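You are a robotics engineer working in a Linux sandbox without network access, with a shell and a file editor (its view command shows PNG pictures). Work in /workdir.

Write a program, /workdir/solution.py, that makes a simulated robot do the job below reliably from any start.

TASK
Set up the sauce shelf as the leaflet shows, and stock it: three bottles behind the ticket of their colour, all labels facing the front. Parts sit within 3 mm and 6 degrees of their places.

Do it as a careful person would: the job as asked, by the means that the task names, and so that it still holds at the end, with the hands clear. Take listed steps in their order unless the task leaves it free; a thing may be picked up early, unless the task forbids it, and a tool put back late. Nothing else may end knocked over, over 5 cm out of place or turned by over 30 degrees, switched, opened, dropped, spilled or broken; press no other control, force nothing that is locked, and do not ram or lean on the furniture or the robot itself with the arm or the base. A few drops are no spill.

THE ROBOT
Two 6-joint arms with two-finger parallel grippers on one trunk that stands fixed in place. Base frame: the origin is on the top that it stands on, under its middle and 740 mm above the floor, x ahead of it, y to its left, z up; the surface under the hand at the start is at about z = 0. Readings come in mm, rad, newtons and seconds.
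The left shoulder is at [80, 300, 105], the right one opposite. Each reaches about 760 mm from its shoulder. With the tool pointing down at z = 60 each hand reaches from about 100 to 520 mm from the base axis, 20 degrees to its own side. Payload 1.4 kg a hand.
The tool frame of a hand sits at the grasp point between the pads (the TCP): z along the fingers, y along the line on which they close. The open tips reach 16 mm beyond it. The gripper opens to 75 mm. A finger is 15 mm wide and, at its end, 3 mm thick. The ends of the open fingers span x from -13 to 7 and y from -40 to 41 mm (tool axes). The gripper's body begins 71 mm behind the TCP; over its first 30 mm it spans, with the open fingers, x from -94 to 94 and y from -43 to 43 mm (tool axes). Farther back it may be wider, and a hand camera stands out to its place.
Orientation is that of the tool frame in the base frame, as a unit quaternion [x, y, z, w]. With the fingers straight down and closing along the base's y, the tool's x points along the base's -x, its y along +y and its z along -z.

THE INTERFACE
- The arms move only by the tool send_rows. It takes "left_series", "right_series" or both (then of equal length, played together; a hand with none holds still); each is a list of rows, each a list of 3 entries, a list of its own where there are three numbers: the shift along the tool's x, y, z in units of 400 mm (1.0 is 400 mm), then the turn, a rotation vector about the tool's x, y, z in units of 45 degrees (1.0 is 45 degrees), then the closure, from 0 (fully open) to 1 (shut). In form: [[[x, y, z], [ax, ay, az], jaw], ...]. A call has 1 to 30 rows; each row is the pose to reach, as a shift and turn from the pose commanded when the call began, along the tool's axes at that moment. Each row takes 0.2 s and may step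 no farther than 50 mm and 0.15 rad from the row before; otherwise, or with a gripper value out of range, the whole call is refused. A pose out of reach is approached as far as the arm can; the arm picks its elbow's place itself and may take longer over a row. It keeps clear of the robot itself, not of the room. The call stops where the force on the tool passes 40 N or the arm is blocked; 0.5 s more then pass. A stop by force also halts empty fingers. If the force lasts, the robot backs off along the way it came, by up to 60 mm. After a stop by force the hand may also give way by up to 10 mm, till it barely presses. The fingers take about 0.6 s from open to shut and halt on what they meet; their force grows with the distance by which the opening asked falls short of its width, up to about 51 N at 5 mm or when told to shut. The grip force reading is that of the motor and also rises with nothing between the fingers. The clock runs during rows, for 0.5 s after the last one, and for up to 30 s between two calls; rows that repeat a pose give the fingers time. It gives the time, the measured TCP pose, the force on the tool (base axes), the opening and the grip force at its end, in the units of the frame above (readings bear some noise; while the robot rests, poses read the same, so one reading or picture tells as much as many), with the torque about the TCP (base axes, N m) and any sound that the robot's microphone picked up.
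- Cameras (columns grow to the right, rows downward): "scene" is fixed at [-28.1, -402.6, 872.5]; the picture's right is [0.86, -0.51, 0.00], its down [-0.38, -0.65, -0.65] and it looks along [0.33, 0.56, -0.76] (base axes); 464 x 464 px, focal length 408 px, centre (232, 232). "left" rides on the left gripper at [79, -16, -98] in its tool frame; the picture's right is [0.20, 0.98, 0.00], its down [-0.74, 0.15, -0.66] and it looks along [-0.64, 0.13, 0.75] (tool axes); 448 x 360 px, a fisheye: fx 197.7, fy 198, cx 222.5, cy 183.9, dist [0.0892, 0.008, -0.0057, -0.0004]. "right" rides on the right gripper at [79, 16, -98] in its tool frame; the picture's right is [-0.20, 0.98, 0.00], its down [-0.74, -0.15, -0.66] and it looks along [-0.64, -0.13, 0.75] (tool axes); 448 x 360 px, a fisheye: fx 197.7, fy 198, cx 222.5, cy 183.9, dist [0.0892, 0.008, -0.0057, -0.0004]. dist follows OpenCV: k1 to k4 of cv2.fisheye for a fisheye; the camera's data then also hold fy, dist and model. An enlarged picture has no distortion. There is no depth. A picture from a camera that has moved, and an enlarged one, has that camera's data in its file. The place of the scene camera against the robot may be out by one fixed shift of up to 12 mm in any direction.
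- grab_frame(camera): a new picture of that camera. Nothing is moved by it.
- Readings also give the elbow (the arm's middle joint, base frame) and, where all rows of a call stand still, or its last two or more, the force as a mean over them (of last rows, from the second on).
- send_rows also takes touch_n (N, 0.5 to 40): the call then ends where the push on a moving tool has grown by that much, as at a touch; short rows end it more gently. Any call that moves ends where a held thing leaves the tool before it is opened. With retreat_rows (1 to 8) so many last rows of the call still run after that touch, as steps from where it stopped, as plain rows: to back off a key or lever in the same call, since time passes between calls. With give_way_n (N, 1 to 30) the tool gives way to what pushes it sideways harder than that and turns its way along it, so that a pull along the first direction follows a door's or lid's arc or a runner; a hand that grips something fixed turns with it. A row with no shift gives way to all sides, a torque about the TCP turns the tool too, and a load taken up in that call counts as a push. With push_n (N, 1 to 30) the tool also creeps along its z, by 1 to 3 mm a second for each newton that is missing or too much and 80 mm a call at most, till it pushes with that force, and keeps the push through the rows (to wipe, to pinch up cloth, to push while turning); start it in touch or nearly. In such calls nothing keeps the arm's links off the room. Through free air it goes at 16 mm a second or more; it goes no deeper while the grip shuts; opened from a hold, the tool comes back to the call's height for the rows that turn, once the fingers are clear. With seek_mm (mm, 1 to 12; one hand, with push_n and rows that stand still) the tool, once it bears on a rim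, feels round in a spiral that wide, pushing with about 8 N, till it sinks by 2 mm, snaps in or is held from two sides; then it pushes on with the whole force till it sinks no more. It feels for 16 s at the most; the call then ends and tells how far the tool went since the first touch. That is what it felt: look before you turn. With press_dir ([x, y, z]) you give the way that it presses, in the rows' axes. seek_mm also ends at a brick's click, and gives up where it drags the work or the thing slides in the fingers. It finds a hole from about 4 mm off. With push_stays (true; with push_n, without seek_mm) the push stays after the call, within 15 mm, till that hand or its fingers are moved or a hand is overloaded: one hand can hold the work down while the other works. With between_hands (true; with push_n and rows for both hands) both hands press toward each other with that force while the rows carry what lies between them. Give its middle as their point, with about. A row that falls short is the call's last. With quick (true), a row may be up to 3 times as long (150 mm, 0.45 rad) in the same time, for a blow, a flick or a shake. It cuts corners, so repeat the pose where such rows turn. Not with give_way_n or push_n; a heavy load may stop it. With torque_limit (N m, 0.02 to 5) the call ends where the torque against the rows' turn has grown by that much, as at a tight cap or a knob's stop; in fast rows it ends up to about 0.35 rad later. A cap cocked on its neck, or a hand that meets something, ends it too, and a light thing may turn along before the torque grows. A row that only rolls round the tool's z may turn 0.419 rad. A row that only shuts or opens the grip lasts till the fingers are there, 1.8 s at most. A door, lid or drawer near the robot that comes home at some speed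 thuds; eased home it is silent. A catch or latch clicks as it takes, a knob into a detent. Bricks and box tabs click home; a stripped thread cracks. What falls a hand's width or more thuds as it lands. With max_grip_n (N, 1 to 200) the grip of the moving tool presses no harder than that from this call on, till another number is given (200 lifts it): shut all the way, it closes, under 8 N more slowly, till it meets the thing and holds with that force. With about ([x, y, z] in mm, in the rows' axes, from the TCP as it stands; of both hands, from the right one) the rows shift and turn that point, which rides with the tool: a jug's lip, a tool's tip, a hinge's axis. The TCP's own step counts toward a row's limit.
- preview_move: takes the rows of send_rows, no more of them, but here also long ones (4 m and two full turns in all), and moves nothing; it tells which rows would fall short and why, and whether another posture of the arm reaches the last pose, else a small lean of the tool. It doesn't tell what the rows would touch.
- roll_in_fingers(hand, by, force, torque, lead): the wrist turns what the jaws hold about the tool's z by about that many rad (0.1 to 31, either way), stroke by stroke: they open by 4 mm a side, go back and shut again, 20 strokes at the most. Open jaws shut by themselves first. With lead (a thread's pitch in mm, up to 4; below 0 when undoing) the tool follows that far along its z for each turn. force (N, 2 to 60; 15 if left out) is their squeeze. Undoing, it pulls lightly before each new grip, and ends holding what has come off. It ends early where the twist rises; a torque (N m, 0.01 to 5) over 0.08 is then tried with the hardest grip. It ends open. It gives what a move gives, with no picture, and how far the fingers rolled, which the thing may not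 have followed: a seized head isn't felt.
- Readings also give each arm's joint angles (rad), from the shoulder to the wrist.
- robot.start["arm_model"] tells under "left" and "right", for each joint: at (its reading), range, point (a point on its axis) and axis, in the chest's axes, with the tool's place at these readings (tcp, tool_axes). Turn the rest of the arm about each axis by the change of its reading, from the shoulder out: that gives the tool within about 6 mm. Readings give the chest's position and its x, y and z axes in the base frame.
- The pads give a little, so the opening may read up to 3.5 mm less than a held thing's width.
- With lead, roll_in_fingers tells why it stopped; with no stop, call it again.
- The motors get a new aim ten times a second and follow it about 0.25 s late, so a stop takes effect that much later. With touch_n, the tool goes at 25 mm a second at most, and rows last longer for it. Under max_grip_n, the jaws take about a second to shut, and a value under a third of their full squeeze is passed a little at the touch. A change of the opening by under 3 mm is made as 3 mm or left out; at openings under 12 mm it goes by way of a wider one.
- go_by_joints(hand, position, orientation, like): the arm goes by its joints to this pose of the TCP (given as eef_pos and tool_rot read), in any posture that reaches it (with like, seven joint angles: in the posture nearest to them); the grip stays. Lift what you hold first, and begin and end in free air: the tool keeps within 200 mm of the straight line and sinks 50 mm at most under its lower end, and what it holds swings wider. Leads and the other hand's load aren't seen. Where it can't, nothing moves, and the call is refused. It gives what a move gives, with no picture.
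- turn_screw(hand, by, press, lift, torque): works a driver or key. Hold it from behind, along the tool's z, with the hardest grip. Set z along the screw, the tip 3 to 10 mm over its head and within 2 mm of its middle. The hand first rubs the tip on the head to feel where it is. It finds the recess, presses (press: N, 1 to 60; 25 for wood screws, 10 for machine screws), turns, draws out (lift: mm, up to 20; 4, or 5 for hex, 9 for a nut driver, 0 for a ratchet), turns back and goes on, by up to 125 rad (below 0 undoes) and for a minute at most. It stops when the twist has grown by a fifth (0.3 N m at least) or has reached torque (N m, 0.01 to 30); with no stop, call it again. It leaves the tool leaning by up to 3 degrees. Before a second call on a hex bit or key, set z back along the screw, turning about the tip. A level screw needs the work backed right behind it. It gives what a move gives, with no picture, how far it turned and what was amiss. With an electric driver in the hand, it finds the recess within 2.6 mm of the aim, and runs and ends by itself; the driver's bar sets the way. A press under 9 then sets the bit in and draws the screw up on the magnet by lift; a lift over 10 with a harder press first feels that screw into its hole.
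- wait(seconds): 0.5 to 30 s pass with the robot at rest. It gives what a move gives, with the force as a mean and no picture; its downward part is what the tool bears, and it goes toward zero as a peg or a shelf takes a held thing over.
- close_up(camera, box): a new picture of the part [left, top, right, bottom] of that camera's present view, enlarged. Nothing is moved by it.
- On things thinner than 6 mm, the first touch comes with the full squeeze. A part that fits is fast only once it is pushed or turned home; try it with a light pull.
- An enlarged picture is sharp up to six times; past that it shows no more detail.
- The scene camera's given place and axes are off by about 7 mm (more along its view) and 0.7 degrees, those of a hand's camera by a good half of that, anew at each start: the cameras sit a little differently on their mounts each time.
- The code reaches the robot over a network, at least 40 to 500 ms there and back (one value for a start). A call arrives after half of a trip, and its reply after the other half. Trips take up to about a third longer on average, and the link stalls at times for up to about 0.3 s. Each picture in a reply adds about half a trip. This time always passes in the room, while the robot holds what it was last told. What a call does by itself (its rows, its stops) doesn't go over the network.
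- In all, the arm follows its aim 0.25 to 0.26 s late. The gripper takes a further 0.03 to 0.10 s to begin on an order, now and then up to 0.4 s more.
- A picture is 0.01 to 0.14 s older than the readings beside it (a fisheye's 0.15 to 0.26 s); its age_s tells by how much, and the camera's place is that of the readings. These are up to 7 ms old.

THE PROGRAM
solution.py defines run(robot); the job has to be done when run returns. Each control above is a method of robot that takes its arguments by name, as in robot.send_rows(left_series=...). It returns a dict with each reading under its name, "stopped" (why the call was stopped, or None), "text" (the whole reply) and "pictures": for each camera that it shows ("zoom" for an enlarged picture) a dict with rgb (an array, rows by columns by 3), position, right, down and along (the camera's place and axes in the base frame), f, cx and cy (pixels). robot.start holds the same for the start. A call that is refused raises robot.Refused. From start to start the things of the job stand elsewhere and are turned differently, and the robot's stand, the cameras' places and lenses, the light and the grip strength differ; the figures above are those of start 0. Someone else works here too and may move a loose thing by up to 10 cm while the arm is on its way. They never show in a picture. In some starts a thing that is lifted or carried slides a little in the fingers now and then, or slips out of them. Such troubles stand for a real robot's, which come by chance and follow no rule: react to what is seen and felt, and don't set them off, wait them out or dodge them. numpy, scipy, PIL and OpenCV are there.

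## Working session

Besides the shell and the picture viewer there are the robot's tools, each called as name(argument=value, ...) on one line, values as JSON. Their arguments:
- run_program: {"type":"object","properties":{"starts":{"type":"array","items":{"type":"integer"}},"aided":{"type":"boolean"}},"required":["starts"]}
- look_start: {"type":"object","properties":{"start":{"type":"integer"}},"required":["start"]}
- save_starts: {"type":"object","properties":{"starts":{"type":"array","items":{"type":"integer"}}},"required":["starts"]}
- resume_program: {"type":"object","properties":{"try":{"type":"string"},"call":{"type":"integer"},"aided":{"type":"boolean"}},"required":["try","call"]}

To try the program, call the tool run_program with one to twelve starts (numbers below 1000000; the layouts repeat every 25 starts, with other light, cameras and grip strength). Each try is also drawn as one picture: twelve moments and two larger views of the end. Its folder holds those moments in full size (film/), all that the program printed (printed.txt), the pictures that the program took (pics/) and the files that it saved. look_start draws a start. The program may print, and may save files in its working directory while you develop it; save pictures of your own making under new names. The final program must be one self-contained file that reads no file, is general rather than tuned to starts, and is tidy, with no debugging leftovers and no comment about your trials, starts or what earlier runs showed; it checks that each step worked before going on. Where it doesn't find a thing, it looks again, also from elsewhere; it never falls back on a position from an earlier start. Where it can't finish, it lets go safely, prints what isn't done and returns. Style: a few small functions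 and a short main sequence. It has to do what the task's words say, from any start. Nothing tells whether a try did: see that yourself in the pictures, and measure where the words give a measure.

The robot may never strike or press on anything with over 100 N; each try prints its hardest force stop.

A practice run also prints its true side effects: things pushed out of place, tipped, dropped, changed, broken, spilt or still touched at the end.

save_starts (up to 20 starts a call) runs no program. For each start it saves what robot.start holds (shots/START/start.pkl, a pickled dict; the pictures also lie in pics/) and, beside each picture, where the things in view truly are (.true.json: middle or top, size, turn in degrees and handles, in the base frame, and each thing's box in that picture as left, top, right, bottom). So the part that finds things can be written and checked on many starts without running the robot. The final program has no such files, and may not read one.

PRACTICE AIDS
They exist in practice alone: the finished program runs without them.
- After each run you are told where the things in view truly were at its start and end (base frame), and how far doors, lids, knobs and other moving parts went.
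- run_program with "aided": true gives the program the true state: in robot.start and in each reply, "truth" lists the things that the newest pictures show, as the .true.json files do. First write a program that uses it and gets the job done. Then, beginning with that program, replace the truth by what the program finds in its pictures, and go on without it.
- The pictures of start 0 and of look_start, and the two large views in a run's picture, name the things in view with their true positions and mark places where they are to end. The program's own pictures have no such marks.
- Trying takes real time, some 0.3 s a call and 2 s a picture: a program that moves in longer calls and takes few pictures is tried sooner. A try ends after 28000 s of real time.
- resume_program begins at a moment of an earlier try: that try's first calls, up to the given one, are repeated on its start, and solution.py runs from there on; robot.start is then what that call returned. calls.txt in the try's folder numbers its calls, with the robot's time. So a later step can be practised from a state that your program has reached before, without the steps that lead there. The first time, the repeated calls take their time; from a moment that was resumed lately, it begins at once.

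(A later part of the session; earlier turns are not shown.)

```bash
cd /workdir && cat src/survey.py src/plan.py
```

```text
from motion import *

ALL_YAWS = rad(np.arange(0, 360, 5))


def fixed(*boxes):
    return np.eye(4), np.array(boxes)


def corners_of(thing):
    return carry(thing.T, outline(thing.shape))


def middle_of(thing):
    return at(thing.T, thing.shape.boxes[0, :3])


def nearest_arm(cell, point):
    return min(cell.arms.values(), key=lambda arm: norm(point - BASE[arm.side]))


def taken_by(cell, margin, but=None):
    """A test of which points of the bench lie near the robot, the leaflet or a known thing."""
    solids = [(t.T, t.shape.boxes) for t in cell.things if t.parent is None and t is not but] + [cell.bounds["leaflet"]]

    def taken(points):
        near = [distances(points + [0, 0, 10], *solid) < margin for solid in solids]
        return np.any(near + [norm(points - base) < 80 for base in BASE.values()] + [points[:, 0] < 70], 0)
    return taken


def sweep(cell):
    """Raises both arms and pans them over the bench; returns the pictures."""
    for arm in cell.arms.values():
        rise(cell, arm)
    pictures = []
    for arm in (cell.arms["right"], cell.arms["left"]):
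        follow(cell, cell.other(arm), [PARKED[cell.other(arm).side]])
        for share in (-0.9, -0.2, 0.4, 1.0):
            follow(cell, arm, [PARKED[arm.side] * [share, 1, 1, 1, 1, 1]])
            pictures.append(cell.snap(arm.side))
            if arm.side == "left" and share in (-0.9, 1.0):
                pictures.append(cell.snap("scene"))
    return pictures


def redraw(cell, pictures):
    """Brings the places that pictures were taken from up to date with the belief."""
    for picture in pictures:
        arm = picture.camera.parent
        hand = arm.fk(picture.read + cell.belief.x[arm.offset]) if arm else np.eye(4)
        picture.T = hand @ picture.camera.on_parent


def best_turn(cell, picture, thing, T, turns, sigma):
    """Tries the thing at T in several turns, and takes the one whose edges fit the picture."""
    shares = []
    for yaw in turns:
        thing.put(None, T @ flat(0, 0, yaw), sigma)
        match = cell.match(picture, thing, whole=True)
        shares.append(match.share * (match.count > 40))
    thing.put(None, T @ flat(0, 0, turns[np.argmax(shares)]), sigma)
    return cell.locate(picture, thing, whole=True)


def find_block(cell, pictures, thing, turns, sigma, middle=(300, 150), span=560):
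    """Finds the deck, the rack or the ticket holder by its colours, and makes sure by a close look."""
    for _, T in likely_places(pictures, cell.spots_of(thing), middle, span, ALL_YAWS, 6, 3, 90, taken_by(cell, 12, thing)):
        thing.put(None, T, sigma)
        arm = nearest_arm(cell, T[:3, 3])
        for distance in (260, 320):
            if look_from(cell, arm, middle_of(thing), distance):
                pictures.append(cell.snap(arm.side))
                if best_turn(cell, pictures[-1], thing, T, turns, sigma):
                    return
    raise Setback(f"the {thing.shape.name} was not found")


def calibrate(cell, arm, pictures, things):
    """Learns the arm's joint errors and camera mount from views of the deck with the wrist bent each way."""
    for wrist in ((0.0, 0.0), (0.5, 1.2), (-0.5, 1.2), (-0.5, -1.2), (0.5, -1.2), (0.0, 0.0)):
        if look_from(cell, arm, middle_of(cell.deck), 280, lambda Q, rays: -rays[:, 2] - abs(Q[:, 4:] - wrist).sum(1)):
            pictures.append(cell.snap(arm.side))
            for thing in things:
                cell.locate(pictures[-1], thing, whole=True, count=100)


def find_leaflet(cell, pictures):
    """Finds the leaflet, which tells where the room ends."""
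    middle = cell.deck.T[:2, 3] + [200, 0]
    (_, T), = likely_places(pictures, LEAFLET.spots, middle, 200, rad(np.arange(-120, -59, 3)), 6)
    stand = LEAFLET.boxes + [0, -8, 0, 5, 0, 0, 0]
    beside = LEAFLET.boxes + [850, 0, 0, 280, 0, 0, 0]
    cell.bounds["leaflet"] = T, stand
    cell.bounds["next leaflet"] = flat(max(T[0, 3], 530), T[1, 3], -np.pi / 2), beside
    cell.bounds["back wall"] = fixed(box((T[0, 3] + 160, -900, 0), (1400, 1400, 900)))


def find_side_wall(cell, pictures):
    """Finds where the bench ends beyond the rack."""
    least = at(cell.rack.T, (0, IN_RACK["board"], 0))[1] + 160
    points = np.array([[(x, least + y, 0) for y in range(-40, 200, 5)] for x in range(0, 500, 20)])
    views = [sample(p.colours()[BENCH] * p.clear, p.see(points)) > 0.5 for p in pictures if p.name == "left"]
    beyond = 5 * np.percentile(np.cumprod(views, 2).sum(2).max(0), 80) - 50
    cell.bounds["side wall"] = fixed(box((-600, least + max(beyond, 0), 0), (1400, 1400, 900)))


def away(cell, shape):
    """A thing that is yet to be found."""
    return cell.add(shape, None, flat(0, 0, 0, -900), np.zeros(6))


def find_fixtures(cell, pictures):
    cell.bounds["mast"] = fixed(box((-65, -50, 0), (50, 50, 700), 50))
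    cell.bounds["unseen"] = fixed(box((170, -900, 0), (900, 900, 130)), box((60, -200, 0), (200, 220, 130)))
    cell.bounds["leaflet"] = fixed(box((500, -900, 0), (900, 900, 260)))
    cell.deck, cell.rack, cell.holder = (away(cell, shape) for shape in (DECK, RACK, HOLDER))
    for y in IN_RACK["divider"]:
        cell.add(DIVIDER, cell.rack, flat(0, y, 0, RACK_TOP), SEATED)
    for shape, z in ((FENCE, RACK_TOP), (HEADER, 5.0), (BOARD, RACK_TOP)):
        cell.add(shape, cell.rack, flat(0, IN_RACK[shape.name], 0, z), SEATED)
    for x in IN_HOLDER:
        cell.add(ANY_TICKET, cell.holder, flat(x, 0, 0, HOLDER_TOP), SEATED)
    (_, T), = likely_places(pictures, cell.spots_of(cell.rack), (300, 200), 560, ALL_YAWS, 8)
    cell.rack.put(None, T, on_bench(15, 4))
    cell.bounds["side wall"] = fixed(box((-600, at(T, (0, IN_RACK["board"], 0))[1] + 165, 0), (1400, 1400, 900)))
    cell.bounds["rack"] = T, np.array([box((-110, 95, 0), (110, 125, 185))])
    find_block(cell, pictures, cell.deck, rad([0, 90, 180, 270]), spread((15, 15, 0), (0, 0, 4)))
    find_leaflet(cell, pictures)
    calibrate(cell, cell.arms["left"], pictures, [cell.deck])
    redraw(cell, pictures)
    find_block(cell, pictures, cell.rack, [0.0, np.pi], on_bench(10, 3))
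    del cell.bounds["rack"]
    calibrate(cell, cell.arms["right"], pictures, [cell.deck, cell.rack])
    cell.locate(cell.snap("scene"), cell.deck)
    redraw(cell, pictures)
    find_leaflet(cell, pictures)
    find_side_wall(cell, pictures)
    find_block(cell, pictures, cell.holder, [0.0], on_bench(6, 3))


def inspect(cell, picture, thing, whole=False, share=0.6):
    """Locates a thing in an enlarged part of the picture, which is returned if the thing is there."""
    zoom = cell.zoom(picture.name, np.vstack([corners_of(t) for t in (cell.family(thing) if whole else [thing])]))
    if not cell.locate(zoom, thing, whole, share):
        return None
    if thing.shape.name in PAPER_AND_INK:
        read_label(cell, zoom, thing)
    picture.T = zoom.T
    return zoom


def colour_at(picture, thing, points):
    """Whether a thing is green, yellow or black at these points."""
    r, g, b = np.median(sample(picture.balanced(), picture.see(carry(thing.T, points))), 0) + 0.03
    return "yellow" if b < 0.6 * min(r, g) else "green" if r < 0.72 * g else "black"


def read_tickets(cell, pictures):
    """Finds out each ticket's colour, and turns its frame so that the print is on its front."""
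    arm, across = nearest_arm(cell, middle_of(cell.holder)), cell.holder.T[:3, 1]
    band, face = TICKETS["green"].spots[:, :3], np.array(spots(0, 1, (-18, -10, -4, 6, 18), [0], (6, 14, 20)))[:, :3]
    for side in np.array([1, 1, -1, 1]) * np.sign(across[0]):
        if not look_from(cell, arm, middle_of(cell.holder), 240, lambda Q, rays: 2 * side * rays @ across):
            continue
        pictures.append(cell.snap(arm.side))
        zoom, tickets = inspect(cell, pictures[-1], cell.holder, whole=True), cell.named("ticket")
        names = [colour_at(zoom, ticket, band) for ticket in tickets] if zoom else []
        if set(names) == set(TICKETS):
            for ticket, name in zip(tickets, names):
                colours = sample(zoom.balanced(), zoom.see(carry(ticket.T, face)))
                printed = np.ptp(np.percentile(np.log(colours[:, 2] / colours[:, 1].clip(0.02) + 0.1), (15, 85))) > 0.5
                turned = printed == (at(inv(ticket.T), zoom.T[:3, 3])[1] > 0)
                ticket.shape = TICKETS[name]
                ticket.put(cell.holder, ticket.local @ flat(0, 0, np.pi * turned), SEATED)
            return
    raise Setback("the tickets could not be told apart")


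def in_sight(cell, point, eyes, thing):
    """From which of the eyes the other things leave a point of a thing in view."""
    others = [t for t in cell.things if t is not thing and norm(t.T[:2, 3] - point[:2]) < 260]
    return ~np.any([behind(eyes, point, t.T, t.shape.boxes, 5.0) for t in others] + [eyes[:, 2] < 0], 0)


def confirm_bottle(cell, picture, bottle):
    """Keeps a bottle that may be there if a close look shows its cap, else forgets it."""
    zoom = inspect(cell, picture, bottle, share=0.68)
    twice = any(norm(other.T[:2, 3] - bottle.T[:2, 3]) < 48 for other in cell.named("bottle") if other is not bottle)
    if zoom and not twice:
        bottle.shape = BOTTLES[colour_at(zoom, bottle, BOTTLES["green"].spots[:9, :3])]
    else:
        cell.remove(bottle)


def well_seen(cell, picture, bottle):
    around = {t: inv(bottle.T) @ t.T for t in cell.things}
    C = inv(picture.T) @ bottle.T
    return norm(at(C, (0, 0, 110))) < 300 and len(edges_in_view(picture, [bottle], C, around)) > 56


def overlook(cell, pictures, aims):
    for aim in aims:
        arm = nearest_arm(cell, np.r_[aim, 0] - [0, 60, 0])
        if look_from(cell, arm, (*aim, 100), 230):
            pictures.append(cell.snap(arm.side))


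def find_bottles(cell, pictures, middle, span):
    """Looks for the bottles that are missing, by their caps."""
    for attempt in range(4):
        redraw(cell, pictures)
        taken, maybe = taken_by(cell, 20), []
        for shape in BOTTLES.values():
            missing = 3 - len(cell.named(shape.name))
            if missing > 0:
                places = likely_places(pictures, shape.spots, middle, span, [0.0], 3, missing + attempt // 2, 45, taken)
                maybe += [cell.add(shape, None, T, on_bench(6, 1)) for _, T in places]
        while maybe:
            first, side = max(maybe, key=lambda b: b.T[1, 3]), turn(2, (0, 1, -1, 0.5)[attempt])[:, 0]
            point = at(first.T, (0, 0, 90))
            arm = nearest_arm(cell, point - [0, 80, 0])
            look_from(cell, arm, point, 220, lambda Q, rays: rays @ side - 3 * abs(rays[:, 2] + 0.75))
            pictures.append(cell.snap(arm.side))
            for bottle in [b for b in maybe if b is first or well_seen(cell, pictures[-1], b)]:
                maybe.remove(bottle)
                confirm_bottle(cell, pictures[-1], bottle)


def map_clutter(cell, pictures):
    """Marks what else stands on the bench, in place of the cover over all that was unseen."""
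    xs, ys = np.arange(90, 700, 15.0), np.arange(-600, 780, 15.0)
    points, views, bare = np.array(list(itertools.product(xs, ys, [0.0]))), 0.0, 0.0
    for picture in pictures:
        eye, uv = picture.T[:3, 3], picture.see(points)
        seen = picture.shows(uv) * ramp(eye[2] / norm(eye - points), 0.35, 0.9)
        for thing in cell.things:
            seen[seen > 0] *= ~behind(points[seen > 0], eye, thing.T, thing.shape.boxes, 8.0)
        r, g, b = np.moveaxis(np.log(sample(picture.balanced(), uv) + 0.02), -1, 0)
        views, bare = views + seen, bare + seen * (abs(r - g + 0.28) < 0.2) * (abs(b - g + 0.195) < 0.155)
    clutter = np.where(views > 0.5, (bare < 0.45 * views) & ~taken_by(cell, 22)(points), ~taken_by(cell, 90)(points))
    clutter = cv2.morphologyEx(np.uint8(clutter.reshape(len(xs), -1)), cv2.MORPH_OPEN, np.ones((3, 3)))
    runs = [(x, np.flatnonzero(np.diff(np.r_[0, row, 0])).reshape(-1, 2)) for x, row in zip(xs, clutter)]
    cell.bounds["unseen"] = fixed(box((800, 0, 0), (810, 10, 10)),
                                  *(box((x - 10, ys[a] - 10, 0), (x + 10, ys[b - 1] + 10, 110)) for x, ends in runs for a, b in ends))


def survey(cell):
    """Finds all that the job needs, and learns how the arms truly stand."""
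    pictures = sweep(cell)
    find_fixtures(cell, pictures)
    read_tickets(cell, pictures)
    y = cell.deck.T[1, 3]
    overlook(cell, pictures, [(300, y - 180), (330, y - 330), (480, y - 280)])
    find_bottles(cell, pictures, (380, y - 150), 420)
    redraw(cell, pictures)
    map_clutter(cell, pictures)
from survey import *

# A place is a pose on a parent (None is the bench). Grasps are poses of the tool on a thing, each with
# the width between the pads and the poses that the tool can back off to. A way is a list of poses
# that lead into a place, in its axes. A hold is a grasp at one place, and a leg joins two holds.
Place = namedtuple("Place", "parent local")
Grasp = namedtuple("Grasp", "tool width exits merit")
Hold = namedtuple("Hold", "ease arm grasp place outside way")
Leg = namedtuple("Leg", "pick put")


def kind(thing):
    return thing.shape.name.split()[-1]


def is_round(shape):
    return shape.boxes[0, 6] > 0


def opening_for(thing, grasp, letting_go):
    return grasp.width + (7.0 if letting_go else 15.0) + 10 * (thing.shape is BOARD)


def feet_of(thing):
    """The points with which a thing first meets its place."""
    boxes = thing.shape.boxes
    boxes = boxes[boxes[:, 2] - boxes[:, 5] < (boxes[:, 2] - boxes[:, 5]).min() + 1]
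    return np.vstack([boxes[:, :3] + boxes[:, 3:6] * (side, 0, -1) for side in (-1, 1)])


def depth_at(thing, place):
    """How deep a thing sits in what it stands on."""
    if kind(thing) == "header" and place.parent:
        return POCKET if place.parent.shape is BOARD else RACK_TOP - place.local[2, 3]
    return -feet_of(thing)[0, 2]


def place_of(thing):
    return Place(thing.parent, thing.on_parent)


def pose_of(place):
    return place.parent.T @ place.local if place.parent else place.local


def trial_grasps(shape):
    """Rows of x, z, heading, lean, width and merit."""
    if is_round(shape):
        return [(0, 113, heading, lean, 2 * CAP_RADIUS, 1 - abs(lean - 25) / 300)
                for heading in range(0, 360, 10) for lean in (-30, -20, -10, 0, 10, 20, 30, 35, 40, 45, 50, 60)]
    half, thick, top = shape.boxes[0, 3:6] * [1, 2, 2]
    depths = {"header": (1, 6, 14, 26), "board": (10, 30, 55, 85, 110, 125)}.get(shape.name, (7,))
    by_faces = [(x * half, top - depth, heading, lean, thick, 1 - 0.3 * abs(x) - abs(lean - 15) / 400)
                for x in (-0.88, -0.6, -0.3, 0, 0.3, 0.6, 0.88) if abs(x) * half < half - 10
                for depth in depths for heading in (0, 180) for lean in range(-60, 101, 10)]
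    by_edges = [(0, top - depth, heading, lean, 2 * half, 0.4 + depth / 100)
                for depth in (0, 6) for heading in (-90, 90) for lean in (-10, 0, 10, 20)]
    return by_faces + by_edges * ("ticket" in shape.name)


def exit_along(shape, tool, direction):
    """Where the open hand is clear of a thing after moving that way, if it is not in its own way."""
    poses = pose(np.outer(np.arange(0.0, 125, 10), direction)) @ tool
    hand = np.vstack([PALM, BRACKET * [1, 0, 1, 1]])
    free = (distances(carry(poses, hand[:, :3]), np.eye(4), shape.boxes) - hand[:, 3]).min(1) > 8
    clear = distances(carry(poses, FINGER[:, :3] * [1, 0, 1]), np.eye(4), shape.boxes).min(1) > 10
    clear[:3] = False
    return poses[clear.argmax()] if clear.any() and free[:clear.argmax() + 1].all() else None


def grasps_for(shape):
    """The grasps in which the pads lie well on a thing and the rest of the hand is clear of it."""
    grasps = []
    for x, z, heading, lean, width, merit in trial_grasps(shape):
        tool = pose((x, 0, z), tool_axes(rad(heading), rad(lean)))
        exits = [exit_along(shape, tool, direction) for direction in (-tool[:3, 2], UP, (np.sign(x), 0, 0.2))]
        exits = [T for T in exits if T is not None]
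        if exits and distances(at(tool, (0, 0, 8))[None], np.eye(4), shape.boxes) < 1:
            grasps.append(Grasp(tool, width, np.array((exits * 3)[:3]), merit))
    return grasps


GRASPS = {shape.name: grasps_for(shape) for shape in (DIVIDER, FENCE, BOARD, HEADER, *TICKETS.values(), *BOTTLES.values())}


def load_room(cell, thing, poses):
    """How far a thing at each of these poses stays from the others."""
    points = carry(poses, outline(thing.shape))
    solids = [(t.T, t.shape.boxes) for t in cell.things if t is not thing] + list(cell.bounds.values())
    return np.min([distances(points, T, boxes).min(-1) for T, boxes in solids
                   if (abs(carry(inv(T), poses[:, :3, 3])[:, None] - boxes[:, :3]) < boxes[:, 3:6] + 220).all(2).any()]
                  + [np.full(len(poses), 99.0)], 0)


def way_of(thing, steps):
    """Poses from rows of how far a thing's foot is to the back and up, and how many degrees it leans."""
    foot, steps = pose(feet_of(thing).mean(0)), np.array(steps, float)
    return foot @ pose(np.c_[0 * steps[:, 0], steps[:, :2]], turn(0, rad(steps[:, 2]))) @ inv(foot)


def ways_to(cell, thing, place):
    """The ways into or out of a place that the thing fits through, each with its merit."""
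    depth, parent = depth_at(thing, place), place.parent.shape.name if place.parent else None
    aside = {"board": 14, "fence": -10, "ticket": -5, "header": -16}.get(kind(thing), 0) * np.sign(place.local[0, 0])
    if is_round(thing.shape) and parent:
        ways = [(1 - ahead / 900, [(-ahead, 52, 0), (-ahead, 7, 0), (0, 5, 0)]) for ahead in (0, 8, 45, 95)]
    elif is_round(thing.shape):
        ways = [(1.0, [(0, 128, 0)]), (0.9, [(0, 12, 0)])]
    elif parent is None:
        return [(1.0, np.array([np.eye(4)] * 2))]
    else:
        ways = [(merit, [(aside * (parent != "rack"), depth + up, 0), (0, depth + 4, 0)]) for merit, up in ((1.0, 50), (0.98, 24), (0.9, 9))]
        # Tabs that are nearly out of their slots have room to lean.
        ways += [(0.9 - abs(tilt) / 25, [(0, depth + 11, 1.5 * tilt), (0, depth + 3, tilt), (0, depth - 7, 0.4 * tilt), (0, depth - 14, 0.1 * tilt)])
                 for tilt in (-7, -3.5, 3.5, 7) if thing.shape is BOARD]
    ways = [(merit, way_of(thing, [*steps, (0, 0, 0)])) for merit, steps in ways]
    return [(merit, way) for merit, way in ways if load_room(cell, thing, pose_of(place) @ way[:2 if thing.shape is BOARD else -1]).min() > 1.0]


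def reach_ease(arm, tools, exact=True):
    return ramp(arm.ik(tools)[1], *((-0.02, 0.14) if exact else (-0.02, 0.06)))


def holds_at(cell, thing, place, arm, grasps, letting_go, other_at=None):
    """For each grasp, how easily the hand gets at a thing in a place and moves it in or out."""
    T, ways, holds = pose_of(place), ways_to(cell, thing, place), []
    for _, alike in itertools.groupby(grasps, lambda grasp: grasp.width):
        alike = list(alike)
        tools, exits = np.array([g.tool for g in alike]), np.array([g.exits for g in alike]).swapaxes(0, 1)
        room = Room(cell, arm, opening_for(thing, alike[0], letting_go), skip=[thing],
                    other_at=PARKED[cell.other(arm).side] if other_at is None else other_at)
        best = [Hold(0.0, arm, grasp, place, None, None) for grasp in alike]

        def ease_of(poses, so_far, exact):
            ease = np.minimum(so_far, reach_ease(arm, T @ poses, exact))
            ease[ease > 0] = np.minimum(ease[ease > 0], ramp(room(arm.ik(T @ poses[ease > 0])[0]), -2.0, 4.0))
            return ease

        for merit, way in ways:
            ease = np.array([merit * hold.grasp.merit > hold.ease for hold in best], float)
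            for i, step in enumerate(way[::-1]):
                ease = ease_of(step @ tools, ease, i <= letting_go and len(way) < 5)
            outside = pose(exits[..., :3, 3], way[0, :3, :3] @ exits[..., :3, :3])
            outs = np.array([ease_of(poses, ease, False) * (1 - 0.02 * i) for i, poses in enumerate(outside)])
            best = [max(hold, Hold(merit * hold.grasp.merit * outs[out, i], arm, hold.grasp, place, outside[out, i], way),
                        key=lambda hold: hold.ease) for i, (hold, out) in enumerate(zip(best, outs.argmax(0)))]
        holds += best
    return holds


def joints_at(hold, step):
    return hold.arm.ik(pose_of(hold.place) @ hold.way[step] @ hold.grasp.tool)[0]


def worth(legs):
    """How promising a plan is: every hold should be easy, and the ways few and short."""
    ease = np.prod([hold.ease for leg in legs for hold in leg]) * 0.7 ** (len(legs) - 1)
    return ease and ease * (1 - sum(way_length(*(joints_at(hold, 0) for hold in leg)) for leg in legs) / 9000)


def has_route(cell, thing, leg):
    """Whether the arm can get from where the thing has been lifted to where it starts down."""
    arm, grasp = leg.pick.arm, leg.pick.grasp
    room = Room(cell, arm, grasp.width, Load(thing.shape, inv(grasp.tool)), [thing], PARKED[cell.other(arm).side])
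    return route(room, *(joints_at(hold, 0) for hold in leg), cell.rng, (250,)) is not None


def some_of(cell, holds, count):
    """A varied choice among the better holds."""
    eases = np.array([hold.ease for hold in holds])
    return [holds[i] for i in sorted(np.argsort(-eases * cell.rng.uniform(0, 1, len(holds)) ** 2)[:count]) if eases[i] > 0]


def best_at(cell, thing, place, holds, letting_go, other_at=None, luck=0.1):
    """The best of these holds' grasps for another place: the hold there and the hold that it came from."""
    pairs = [pair for arm, own in ((arm, [h for h in holds if h.arm is arm]) for arm in cell.arms.values())
             for pair in zip(holds_at(cell, thing, place, arm, [h.grasp for h in own], letting_go, other_at), own)]
    return max(pairs, key=lambda pair: pair[0].ease * pair[1].ease * cell.rng.uniform(1 - luck, 1))


def halfway_places(cell, thing):
    """Where a grasp could be changed: the bench for a bottle, a free slot for a ticket, else the air."""
    if kind(thing) == "ticket":
        slots = [(cell.holder, x, 0, HOLDER_TOP) for x in IN_HOLDER] + [(cell.deck, x, TICKET_Y, DECK_TOP) for x in LANES.values()]
        return [Place(parent, flat(x, y, yaw, z)) for parent, x, y, z in slots for yaw in (0, np.pi)
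                if all(norm(at(parent.T, (x, y, z)) - t.T[:3, 3]) > 20 for t in cell.named("ticket") if t is not thing)]
    if is_round(thing.shape):
        spots = np.array([*itertools.product(np.arange(130, 520, 30.0), np.arange(-330, 560, 30.0), [0]), thing.T[:3, 3] * [1, 1, 0]])
        spots, tilts = spots[~taken_by(cell, 45, thing)(spots)], [0]
    else:
        spots, tilts = np.array(list(itertools.product((230, 300, 370), (-120, -40, 40, 120), (130, 170, 220)))), (-25, 0, 25)
    turns = (turn(2, rad(np.arange(0, 360, 15)))[:, None] @ turn(1, rad(tilts))).reshape(-1, 3, 3)
    return [Place(None, T) for T in pose(spots[:, None], turns).reshape(-1, 4, 4)]


def relays(cell, thing, picks, puts):
    """Pairs of legs with a change of grasp between them."""
    picks, puts, places, found = some_of(cell, picks, 40), some_of(cell, puts, 40), halfway_places(cell, thing), []
    poses, in_air = np.array([pose_of(place) for place in places]), kind(thing) not in ("bottle", "ticket")
    promise = np.prod([np.max([h.ease * h.grasp.merit * reach_ease(h.arm, poses @ h.grasp.tool)
                               * reach_ease(h.arm, raised(poses @ h.grasp.tool, 50), False) for h in holds], 0)
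                       for holds in (picks, puts)], 0)
    order = np.argsort(-promise * (cell.rng.uniform(0.8, 1, len(poses)) - norm(poses[:, :2, 3] - thing.T[:2, 3]) / 3000))[:1200]
    if in_air:
        order = order[load_room(cell, thing, poses[order]) > 35]
    for i in order[:70]:
        put, pick = best_at(cell, thing, places[i], picks, True, luck=0.8 if in_air else 0.1)
        if put.ease:
            onward = best_at(cell, thing, places[i], puts, False, joints_at(put, -1) if in_air else None)
            if in_air and onward[0].ease:
                put, _ = best_at(cell, thing, places[i], [pick], True, joints_at(onward[0], -1))
            found.append([Leg(pick, put), Leg(*onward)])
        if sum(worth(legs) > 0.45 * promise.max() for legs in found) > 3:
            break
    return found


def first_with_route(cell, thing, options, least=0.0):
    options = sorted((legs for legs in options if worth(legs) > least), key=worth, reverse=True)
    return next((legs for legs in options[:3] + options[3::6][:4] if all(has_route(cell, thing, leg) for leg in legs)), [])


def plan(cell, thing, places, may_relay=True):
    """The legs that bring a thing to one of the places; none if no way is found."""
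    grasps, arms = GRASPS[thing.shape.name], list(cell.arms.values())
    picks = {arm: holds_at(cell, thing, place_of(thing), arm, grasps, False) for arm in arms}
    puts = {arm: [hold for place in places for hold in holds_at(cell, thing, place, arm, grasps, True)] for arm in arms}
    legs = first_with_route(cell, thing, [[Leg(*holds)] for arm in arms for holds in zip(picks[arm] * len(places), puts[arm])])
    if kind(thing) in ("bottle", "ticket"):
        sides = [(sum(picks.values(), []), sum(puts.values(), []))]
    else:
        sides = [(picks[arm], puts[cell.other(arm)]) for arm in arms]
    for these, those in sides * may_relay:
        least = worth(legs) if legs else 0.0
        if 0.55 * max(hold.ease for hold in these) * max(hold.ease for hold in those) > least:
            legs = first_with_route(cell, thing, relays(cell, thing, these, those), least) or legs
    return legs
```

```bash
cd /workdir && cat src/handle.py src/job.py tmp/recorder.py tmp/resume.py
```

```text
from plan import *

FRESH_GRIP = spread((1.5, 0.6, 1.5), (0.8, 1.0, 0.8))
MAY_SLIDE = spread((2.5, 0.2, 2.5), (0.3, 2.5, 0.3))


def about_hand(arm, sigma):
    """A doubt in the axes of the tool, as one of the thing that it holds."""
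    return adjoint(inv(arm.held.on_parent)) * sigma


def glance(cell, name, things, points):
    """Locates things in an enlarged picture of some points; tells whether all of them were found."""
    picture, found = cell.zoom(name, points), []
    for thing in things:
        found.append(cell.locate(picture, thing, count=14))
        if found[-1] and is_round(thing.shape):
            read_label(cell, picture, thing)
    return all(found)


def holding(arm, grasp):
    return grasp.width - 4.5 < arm.gap < grasp.width + 2.5 and arm.gap > 1.2


def pick_up(cell, thing, hold):
    """Goes to a thing, makes sure of where it is and takes hold of it."""
    arm, giver = hold.arm, thing.parent if isinstance(thing.parent, Arm) else None
    if not giver:
        park(cell, cell.other(arm))
    arm.opening = opening_for(thing, hold.grasp, False)
    travel(cell, arm, arm.ik(thing.T @ hold.outside)[0])
    if thing.parent and not giver:
        cell.locate(cell.snap(arm.side), thing.parent, whole=True)
    if not glance(cell, arm.side, [thing], corners_of(thing)):
        raise Setback(f"the {thing.shape.name} is not where it was")
    tool = thing.T @ hold.way[-1] @ hold.grasp.tool
    settle(cell, arm, thing.T @ hold.outside, within=3.0, tries=1)
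    glide(cell, arm, tool)
    settle(cell, arm, tool)
    start = thing.T
    grip(cell, arm, 0)
    if not holding(arm, hold.grasp):
        grip(cell, arm, opening_for(thing, hold.grasp, False))
        glide(cell, arm, thing.T @ hold.outside)
        raise Setback(f"the fingers did not close well on the {thing.shape.name}")
    arm.held, in_hand = thing, inv(hold.grasp.tool)
    thing.put(arm, in_hand, adjoint(hold.grasp.tool) * FRESH_GRIP)
    return start


def lift_out(cell, arm, start, hold):
    """Draws the load out of its place; if it jams, it is set back."""
    steps = start @ hold.way[::-1] @ hold.grasp.tool
    for T in steps[1:-1]:
        glide(cell, arm, T, mm=7.0)
        if T[2, 3] - arm.T[2, 3] > 4:
            nudge(cell, arm, T)
        say("lift lag", (T[:3, 3] - arm.T[:3, 3]).round(1))
        if T[2, 3] - arm.T[2, 3] > 4:
            glide(cell, arm, steps[0], mm=7.0)
            raise Setback(f"the {arm.held.shape.name} jams")
    glide(cell, arm, steps[-1])


def tool_for(arm, hold, height):
    """The tool's pose that has its load so high over its place, on its way."""
    foot = pose(feet_of(arm.held).mean(0))
    steps = np.array([untwist(inv(foot) @ step @ foot) for step in hold.way[::-1]])
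    step = np.array([np.interp(height, steps[:, 2], column) for column in steps.T])
    return pose_of(hold.place) @ pose((0, 0, min(height, 0))) @ foot @ twist(step) @ inv(foot) @ inv(arm.held.on_parent)


def feet_off(thing, place):
    """How far the thing's feet are from where they belong, in the axes of the place."""
    return carry(inv(pose_of(place)) @ thing.T, feet_of(thing)) - feet_of(thing)


def look_at_feet(cell, arm, hold, name):
    """Locates the load and what it goes onto in one picture."""
    thing, parent = arm.held, hold.place.parent
    points = np.vstack([feet_of(thing) + (0, y, z) for y, z in ((-25, 0), (25, 0), (0, 45))])
    points = np.vstack([carry(T, points) for T in (thing.T, pose_of(hold.place))])
    return glance(cell, name, [parent, thing] if parent else [thing], points)


def line_up(cell, arm, hold, height, within):
    """Brings the load's feet right over their places, by sight."""
    for _ in range(4):
        feet = carry(arm.held.on_parent, feet_of(arm.held))
        settle(cell, arm, tool_for(arm, hold, height), feet, within, 2)
        look_at_feet(cell, arm, hold, arm.side)
        off = feet_off(arm.held, hold.place)
        say("line up", off.round(1).tolist())
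        if abs(off[:, :2]).max() < within:
            return


def wiggle(cell, arm, T, size):
    """Rubs the load round in a widening loop in the x and y of T."""
    angles = np.arange(1, 19) * 1.05
    loop = size * np.r_[np.linspace(0.3, 1, 14), 0.7, 0.5, 0.25, 0][:, None] * np.c_[0.7 * np.cos(angles), np.sin(angles), 0 * angles]
    play(cell, arm, arm.command + arm.ik(pose(loop @ T[:3, :3].T) @ arm.T)[0] - arm.q)


def insert(cell, arm, hold):
    """Lowers a plate into its slots, or the header onto the board."""
    thing, depth = arm.held, depth_at(arm.held, hold.place)

    def sunk():
        say("sunk", feet_off(thing, hold.place).round(1).tolist(), np.degrees(arm.command - commands_for(arm, arm.q)).round(1))
        return depth - feet_off(thing, hold.place)[:, 2].max()

    for attempt in range(5):
        line_up(cell, arm, hold, depth + 3, 0.8)
        for height in (0.5, -2, -6):
            nudge(cell, arm, tool_for(arm, hold, depth + height), 3.0)
            sunk()
        if sunk() < 3.5:
            nudge(cell, arm, tool_for(arm, hold, depth - 5))
            wiggle(cell, arm, pose_of(hold.place), 4.0 + attempt)
        if sunk() > 3.5:
            for height in [*(depth - np.array([12, 17]))[:len(hold.way) - 3], -1.0]:
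                nudge(cell, arm, tool_for(arm, hold, height))
            thing.doubt(about_hand(arm, MAY_SLIDE / 2))
            look_at_feet(cell, arm, hold, arm.side)
            if sunk() > 0.6 * depth:
                return
        glide(cell, arm, tool_for(arm, hold, depth + 9), mm=7.0)
        thing.doubt(about_hand(arm, MAY_SLIDE / 2))
        look_at_feet(cell, arm, hold, arm.side)
        glide(cell, arm, tool_for(arm, hold, depth + 3), mm=7.0)
    raise Setback(f"the {thing.shape.name} did not go in")


def stand(cell, arm, hold):
    """Lowers a bottle until it stands."""
    if hold.place.parent:
        line_up(cell, arm, hold, 4.0, 1.0)
    for height in (1.5, -1.0, -1.5, -1.5):
        nudge(cell, arm, tool_for(arm, hold, height), 4.0)
        say("stand", feet_off(arm.held, hold.place).round(1).tolist(), np.degrees(arm.command - commands_for(arm, arm.q)).round(1))


def bring_over(cell, hold):
    """Carries the load to where its way into a place starts, and looks at it there."""
    arm, thing = hold.arm, hold.arm.held
    travel(cell, arm, arm.ik(pose_of(hold.place) @ hold.way[0] @ inv(thing.on_parent))[0])
    thing.doubt(about_hand(arm, MAY_SLIDE))
    if hold.place.parent and not cell.locate(cell.snap(arm.side), hold.place.parent, whole=True):
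        say("parent not found")
    if not glance(cell, arm.side, [thing], corners_of(thing)):
        say("load not found")


def let_go(cell, hold):
    """Opens the fingers and backs off."""
    arm, thing = hold.arm, hold.arm.held
    outside = arm.T @ inv(hold.way[-1] @ hold.grasp.tool) @ hold.outside
    arm.held = None
    play(cell, arm, [(arm.command + arm.read) / 2])
    grip(cell, arm, opening_for(thing, hold.grasp, True))
    glide(cell, arm, outside)


def put_down(cell, hold):
    """Sets the load in its place, lets go of it and looks at how it sits."""
    arm, thing, place = hold.arm, hold.arm.held, hold.place
    bring_over(cell, hold)
    clear = [step for step in hold.way if at(step, feet_of(thing).mean(0))[2] > feet_of(thing)[0, 2] + depth_at(thing, place)]
    glide(cell, arm, *pose_of(place) @ np.array(clear) @ inv(thing.on_parent), mm=10.0)
    (stand if is_round(thing.shape) else insert)(cell, arm, hold)
    local = inv(place.parent.T) @ thing.T if place.parent else thing.T
    if is_round(thing.shape):
        thing.put(place.parent, flat(*local[:2, 3], yaw_of(local), place.local[2, 3]), spread((2, 2, 0.5), (0.1, 0.1, 2)))
    else:
        thing.put(*place, spread((0.5, 0.5, 2.0), (2.0, 1.0, 0.3)))
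    let_go(cell, hold)
    if place.parent:
        cell.locate(cell.snap(arm.side), place.parent)
    if not glance(cell, arm.side, [thing], corners_of(thing)):
        say("not seen after")
    say("SITS", thing.shape.name, (untwist(inv(place.local) @ thing.on_parent) * [1, 1, 1, 57, 57, 57]).round(1))


def move(cell, thing, legs):
    """Carries out the first of the legs, and the second too if the thing is handed over between them."""
    start = pick_up(cell, thing, legs[0].pick)
    lift_out(cell, legs[0].pick.arm, start, legs[0].pick)
    if len(legs) > 1 and kind(thing) not in ("bottle", "ticket"):
        bring_over(cell, legs[0].put)
        pick_up(cell, thing, legs[1].pick)
        let_go(cell, legs[0].put)
        park(cell, legs[0].put.arm)
        legs = legs[1:]
    put_down(cell, legs[0].put)
from handle import *

Goal = namedtuple("Goal", "name places")


def on_deck(cell, name, x, y, *yaws):
    return Goal(name, [Place(cell.deck, flat(x, y, rad(yaw), DECK_TOP)) for yaw in yaws])


def steps_of(cell):
    """The leaflet's steps; the goals within a step may be reached in any order."""
    yield [on_deck(cell, "divider", x, DIVIDER_Y, -90, 90) for x in DIVIDER_X]
    yield [on_deck(cell, "board", 0, BOARD_Y, 0, 180)]
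    board, = cell.named("board")
    yield [Goal("header", [Place(board, flat(0, 0, np.pi * (board.local[0, 0] < 0), 2 * BOARD.boxes[0, 5] - POCKET))])]
    yield [on_deck(cell, "fence", 0, FENCE_Y, 0, 180)]
    yield [on_deck(cell, colour + " ticket", x, TICKET_Y, 0) for colour, x in LANES.items()]
    for y in ROWS_Y:
        yield [on_deck(cell, colour + " bottle", x, y, 0) for colour, x in LANES.items()]


def sits_in(thing, place, mm=2.5, degrees=5.0):
    off = untwist(inv(place.local) @ thing.on_parent)
    return thing.parent is place.parent and norm(off[:3]) < mm and norm(off[3:]) < rad(degrees)


def fills(thing, goal, *limits):
    return thing.shape.name == goal.name and any(sits_in(thing, place, *limits) for place in goal.places)


def find_label(cell, bottle):
    """Looks at a bottle from one side after another until its label has been read."""
    point = middle_of(bottle)
    for angle in rad([0, 70, -70, 130, -130, 180]):
        arm, side = nearest_arm(cell, point - [0, 80, 0]), turn(2, angle)[:, 0]

        def liking(Q, rays):
            return rays @ side - 3 * abs(rays[:, 2] + 0.6) + 2 * in_sight(cell, point, point - 200 * rays, bottle)

        if not bottle.labelled and look_from(cell, arm, point, 200, liking):
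            glance(cell, arm.side, [bottle], corners_of(bottle))


def do_step(cell, goals, done):
    """Fills the goals, the easiest first."""
    relayed = []
    for _ in range(4 * len(goals)):
        left = [goal for goal in goals if not any(fills(thing, goal) for thing in cell.things)]
        if not left:
            break
        mark(cell)
        options = []
        for goal in left:
            things = [t for t in cell.named(goal.name) if t not in done and not any(fills(t, other) for other in goals)]
            things = [t for t in things if fills(t, goal, 20, 180)] or [t for t in things if t in relayed] or things
            for thing in things:
                if is_round(thing.shape):
                    find_label(cell, thing)
                options.append((thing, plan(cell, thing, goal.places, relayed.count(thing) < 2)))
        thing, legs = max(options, key=lambda option: (worth(option[1]) + (option[0] in relayed)) if option[1] else -1)
        if not legs:
            raise Setback(f"no way was found to bring the {thing.shape.name} to its place")
        say("PLAN", thing.shape.name, [(h.arm.side, round(h.ease, 2), h.grasp.tool[:3, 3].round(), round(np.degrees(np.arctan2(-h.grasp.tool[2, 0], -h.grasp.tool[2, 2]))), len(h.way)) for leg in legs for h in leg])
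        move(cell, thing, legs)
        relayed += [thing] * (len(legs) - 1)
    done += [thing for thing in cell.things if any(fills(thing, goal) for goal in goals)]


def set_up(cell):
    done = []
    for goals in steps_of(cell):
        do_step(cell, goals, done)
    for arm in cell.arms.values():
        park(cell, arm)


def run(robot):
    cell = Cell(robot)
    survey(cell)
    set_up(cell)
# ---- development only
import pickle as _pk, time as _tm, sys as _sys, traceback as _tb
_LOG = open("log.pkl", "wb")
_N = [0, 0.0]
_SAY = open("say.txt", "w")
def _state(cell):
    ix = {id(t): i for i, t in enumerate(cell.things)}
    fr = lambda f: dict(part=f.part, local=f.local, name=f.shape.name if f.shape else None, white=getattr(f, "white", None),
                        extra={k: v for k, v in vars(f).items() if k not in ("belief", "shape", "part", "parent", "local", "white")},
                        parent=None if f.parent is None else getattr(f.parent, "side", ix.get(id(f.parent))))
    return dict(x=cell.belief.x.copy(), P=cell.belief.P.copy(), things=[fr(t) for t in cell.things], cams={k: fr(c) for k, c in cell.cameras.items()},
                bounds=dict(cell.bounds), arms={s: dict(read=a.read, gap=a.gap, command=a.command, opening=a.opening, held=ix.get(id(a.held))) for s, a in cell.arms.items()})
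def _dump(**k):
    _pk.dump(dict(k, call=_N[0], clock=_N[1]), _LOG); _LOG.flush()
def say(*a):
    a = [str(x).replace("np.float64", "").replace("array", "") for x in a]
    print(f"[{_N[0]} {_N[1]:.0f}s c{_tm.process_time():.0f}]", *a, flush=True, file=_SAY)
def mark(cell):
    _dump(kind="mark", state=_state(cell)); say("MARK")
class _Rec:
    def __init__(s, robot):
        s.r, s.start, s.Refused, s.last = robot, robot.start, robot.Refused, None
        _dump(kind="start", reply=dict(robot.start))
    def __getattr__(s, name):
        def call(**k):
            _N[0] += 1
            r = getattr(s.r, name)(**k); _N[1] = r.get("clock", _N[1]); s.last = r
            _dump(kind="call", name=name, args=k, reply={a: b for a, b in r.items() if a != "pictures"})
            if r.get("stopped") or "out of reach" in r["text"]: say("STOP", r.get("stopped"), [l for l in r["text"].split("\n") if "reach" in l])
            if "sound" in r["text"] or "heard" in r["text"]: say("SOUND", [l for l in r["text"].split("\n") if "sound" in l or "heard" in l])
            return r
        return call
_init, _snap, _locate, _match = Cell.__init__, Cell.snap, Cell.locate, Cell.match
def _i(s, robot): _init(s, _Rec(robot)); _CELL.append(s)
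_CELL = []
def _s(s, name, box=None):
    p = _snap(s, name, box); r = s.robot.last
    _dump(kind="snap", cam=name, box=box, data=r["pictures"][name if box is None else "zoom"], truth=r.get("truth"), state=_state(s), by=[f.name for f in _tb.extract_stack()[-5:-1]])
    return p
def _m(s, *a, **k): s.last = _match(s, *a, **k); return s.last
def _l(s, picture, thing, *a, **k):
    before = inv(picture.camera.T) @ thing.T; ok = _locate(s, picture, thing, *a, **k); e = untwist(inv(before) @ inv(picture.camera.T) @ thing.T)
    say("   locate", thing.shape.name, "ok" if ok else "NO", s.last.count, round(s.last.share, 2), e[:3].round(1), np.degrees(e[3:]).round(1)); return ok
Cell.__init__, Cell.snap, Cell.locate, Cell.match = _i, _s, _l, _m
np.set_printoptions(precision=2, suppress=True, linewidth=200)
def _wrap(run):
    def go(robot):
        try: run(robot)
        except Exception as e: say('CRASH', _tb.format_exc())
        finally:
            if _CELL:
                _dump(kind="end", state=_state(_CELL[0]))
                for t in _CELL[0].things: say("END", t.shape.name, t.T[:3, 3].round(1), round(np.degrees(yaw_of(t.T)), 1))
    return go
if "run" in globals(): run = _wrap(run)
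"""python tmp/resume.py RUN CALL [extra.py]: dev build that goes on from the mark at that call."""
import sys,pickle,base64,zlib,subprocess,glob,numpy as np
run=glob.glob(f'/workdir/runs/{sys.argv[1]}')[0]; L=[]
with open(run+'/log.pkl','rb') as f:
    try:
        while True: L.append(pickle.load(f))
    except (EOFError,pickle.UnpicklingError): pass
marks=[l for l in L if l['kind']=='mark']; print('marks',[l['call'] for l in marks])
m=[l for l in L if 'state' in l and l['call']==int(sys.argv[2])][-1]; start=dict(L[0]['reply']); start.pop('truth',None)
start['pictures']={k:dict(p,rgb=np.zeros_like(p['rgb'])) for k,p in start['pictures'].items()}
blob=base64.b64encode(zlib.compress(pickle.dumps((start,m['state'],m['call'])))).decode()
open('/workdir/tmp/_resume.py','w').write(f'''
import base64 as _b, zlib as _z
def _restore(robot):
    start, S, _N[0] = _pk.loads(_z.decompress(_b.b64decode("{blob}")))
    class R:
        Refused = robot.Refused
        def __getattr__(s, n): return getattr(robot, n)
    r = R(); r.start = start; c = Cell(r)
    SH = {{s.name: s for s in [DECK, RACK, HOLDER, DIVIDER, FENCE, BOARD, HEADER, ANY_TICKET, *TICKETS.values(), *BOTTLES.values()]}}
    c.belief.x, c.belief.P, c.bounds = S["x"].copy(), S["P"].copy(), dict(S["bounds"])
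    for d in S["things"]:
        f = Frame(Belief(), None, d["local"], np.zeros(6), SH[d["name"]]); f.belief, f.part = c.belief, d["part"]; vars(f).update(d["extra"]); c.things.append(f)
    for f, d in zip(c.things, S["things"]): f.parent = None if d["parent"] is None else c.arms[d["parent"]] if isinstance(d["parent"], str) else c.things[d["parent"]]
    for k, d in S["cams"].items(): c.cameras[k].white, c.cameras[k].local = d["white"], d["local"]
    for k, d in S["arms"].items(): a = c.arms[k]; vars(a).update(d); a.held = None if d["held"] is None else c.things[d["held"]]
    c.deck, c.rack, c.holder = (next(t for t in c.things if t.shape is sh) for sh in (DECK, RACK, HOLDER))
    return c
def run(robot): set_up(_restore(robot))
run = _wrap(run)
''')
subprocess.run(['python','/workdir/build.py','dev','/workdir/tmp/_resume.py',*sys.argv[3:]])
```

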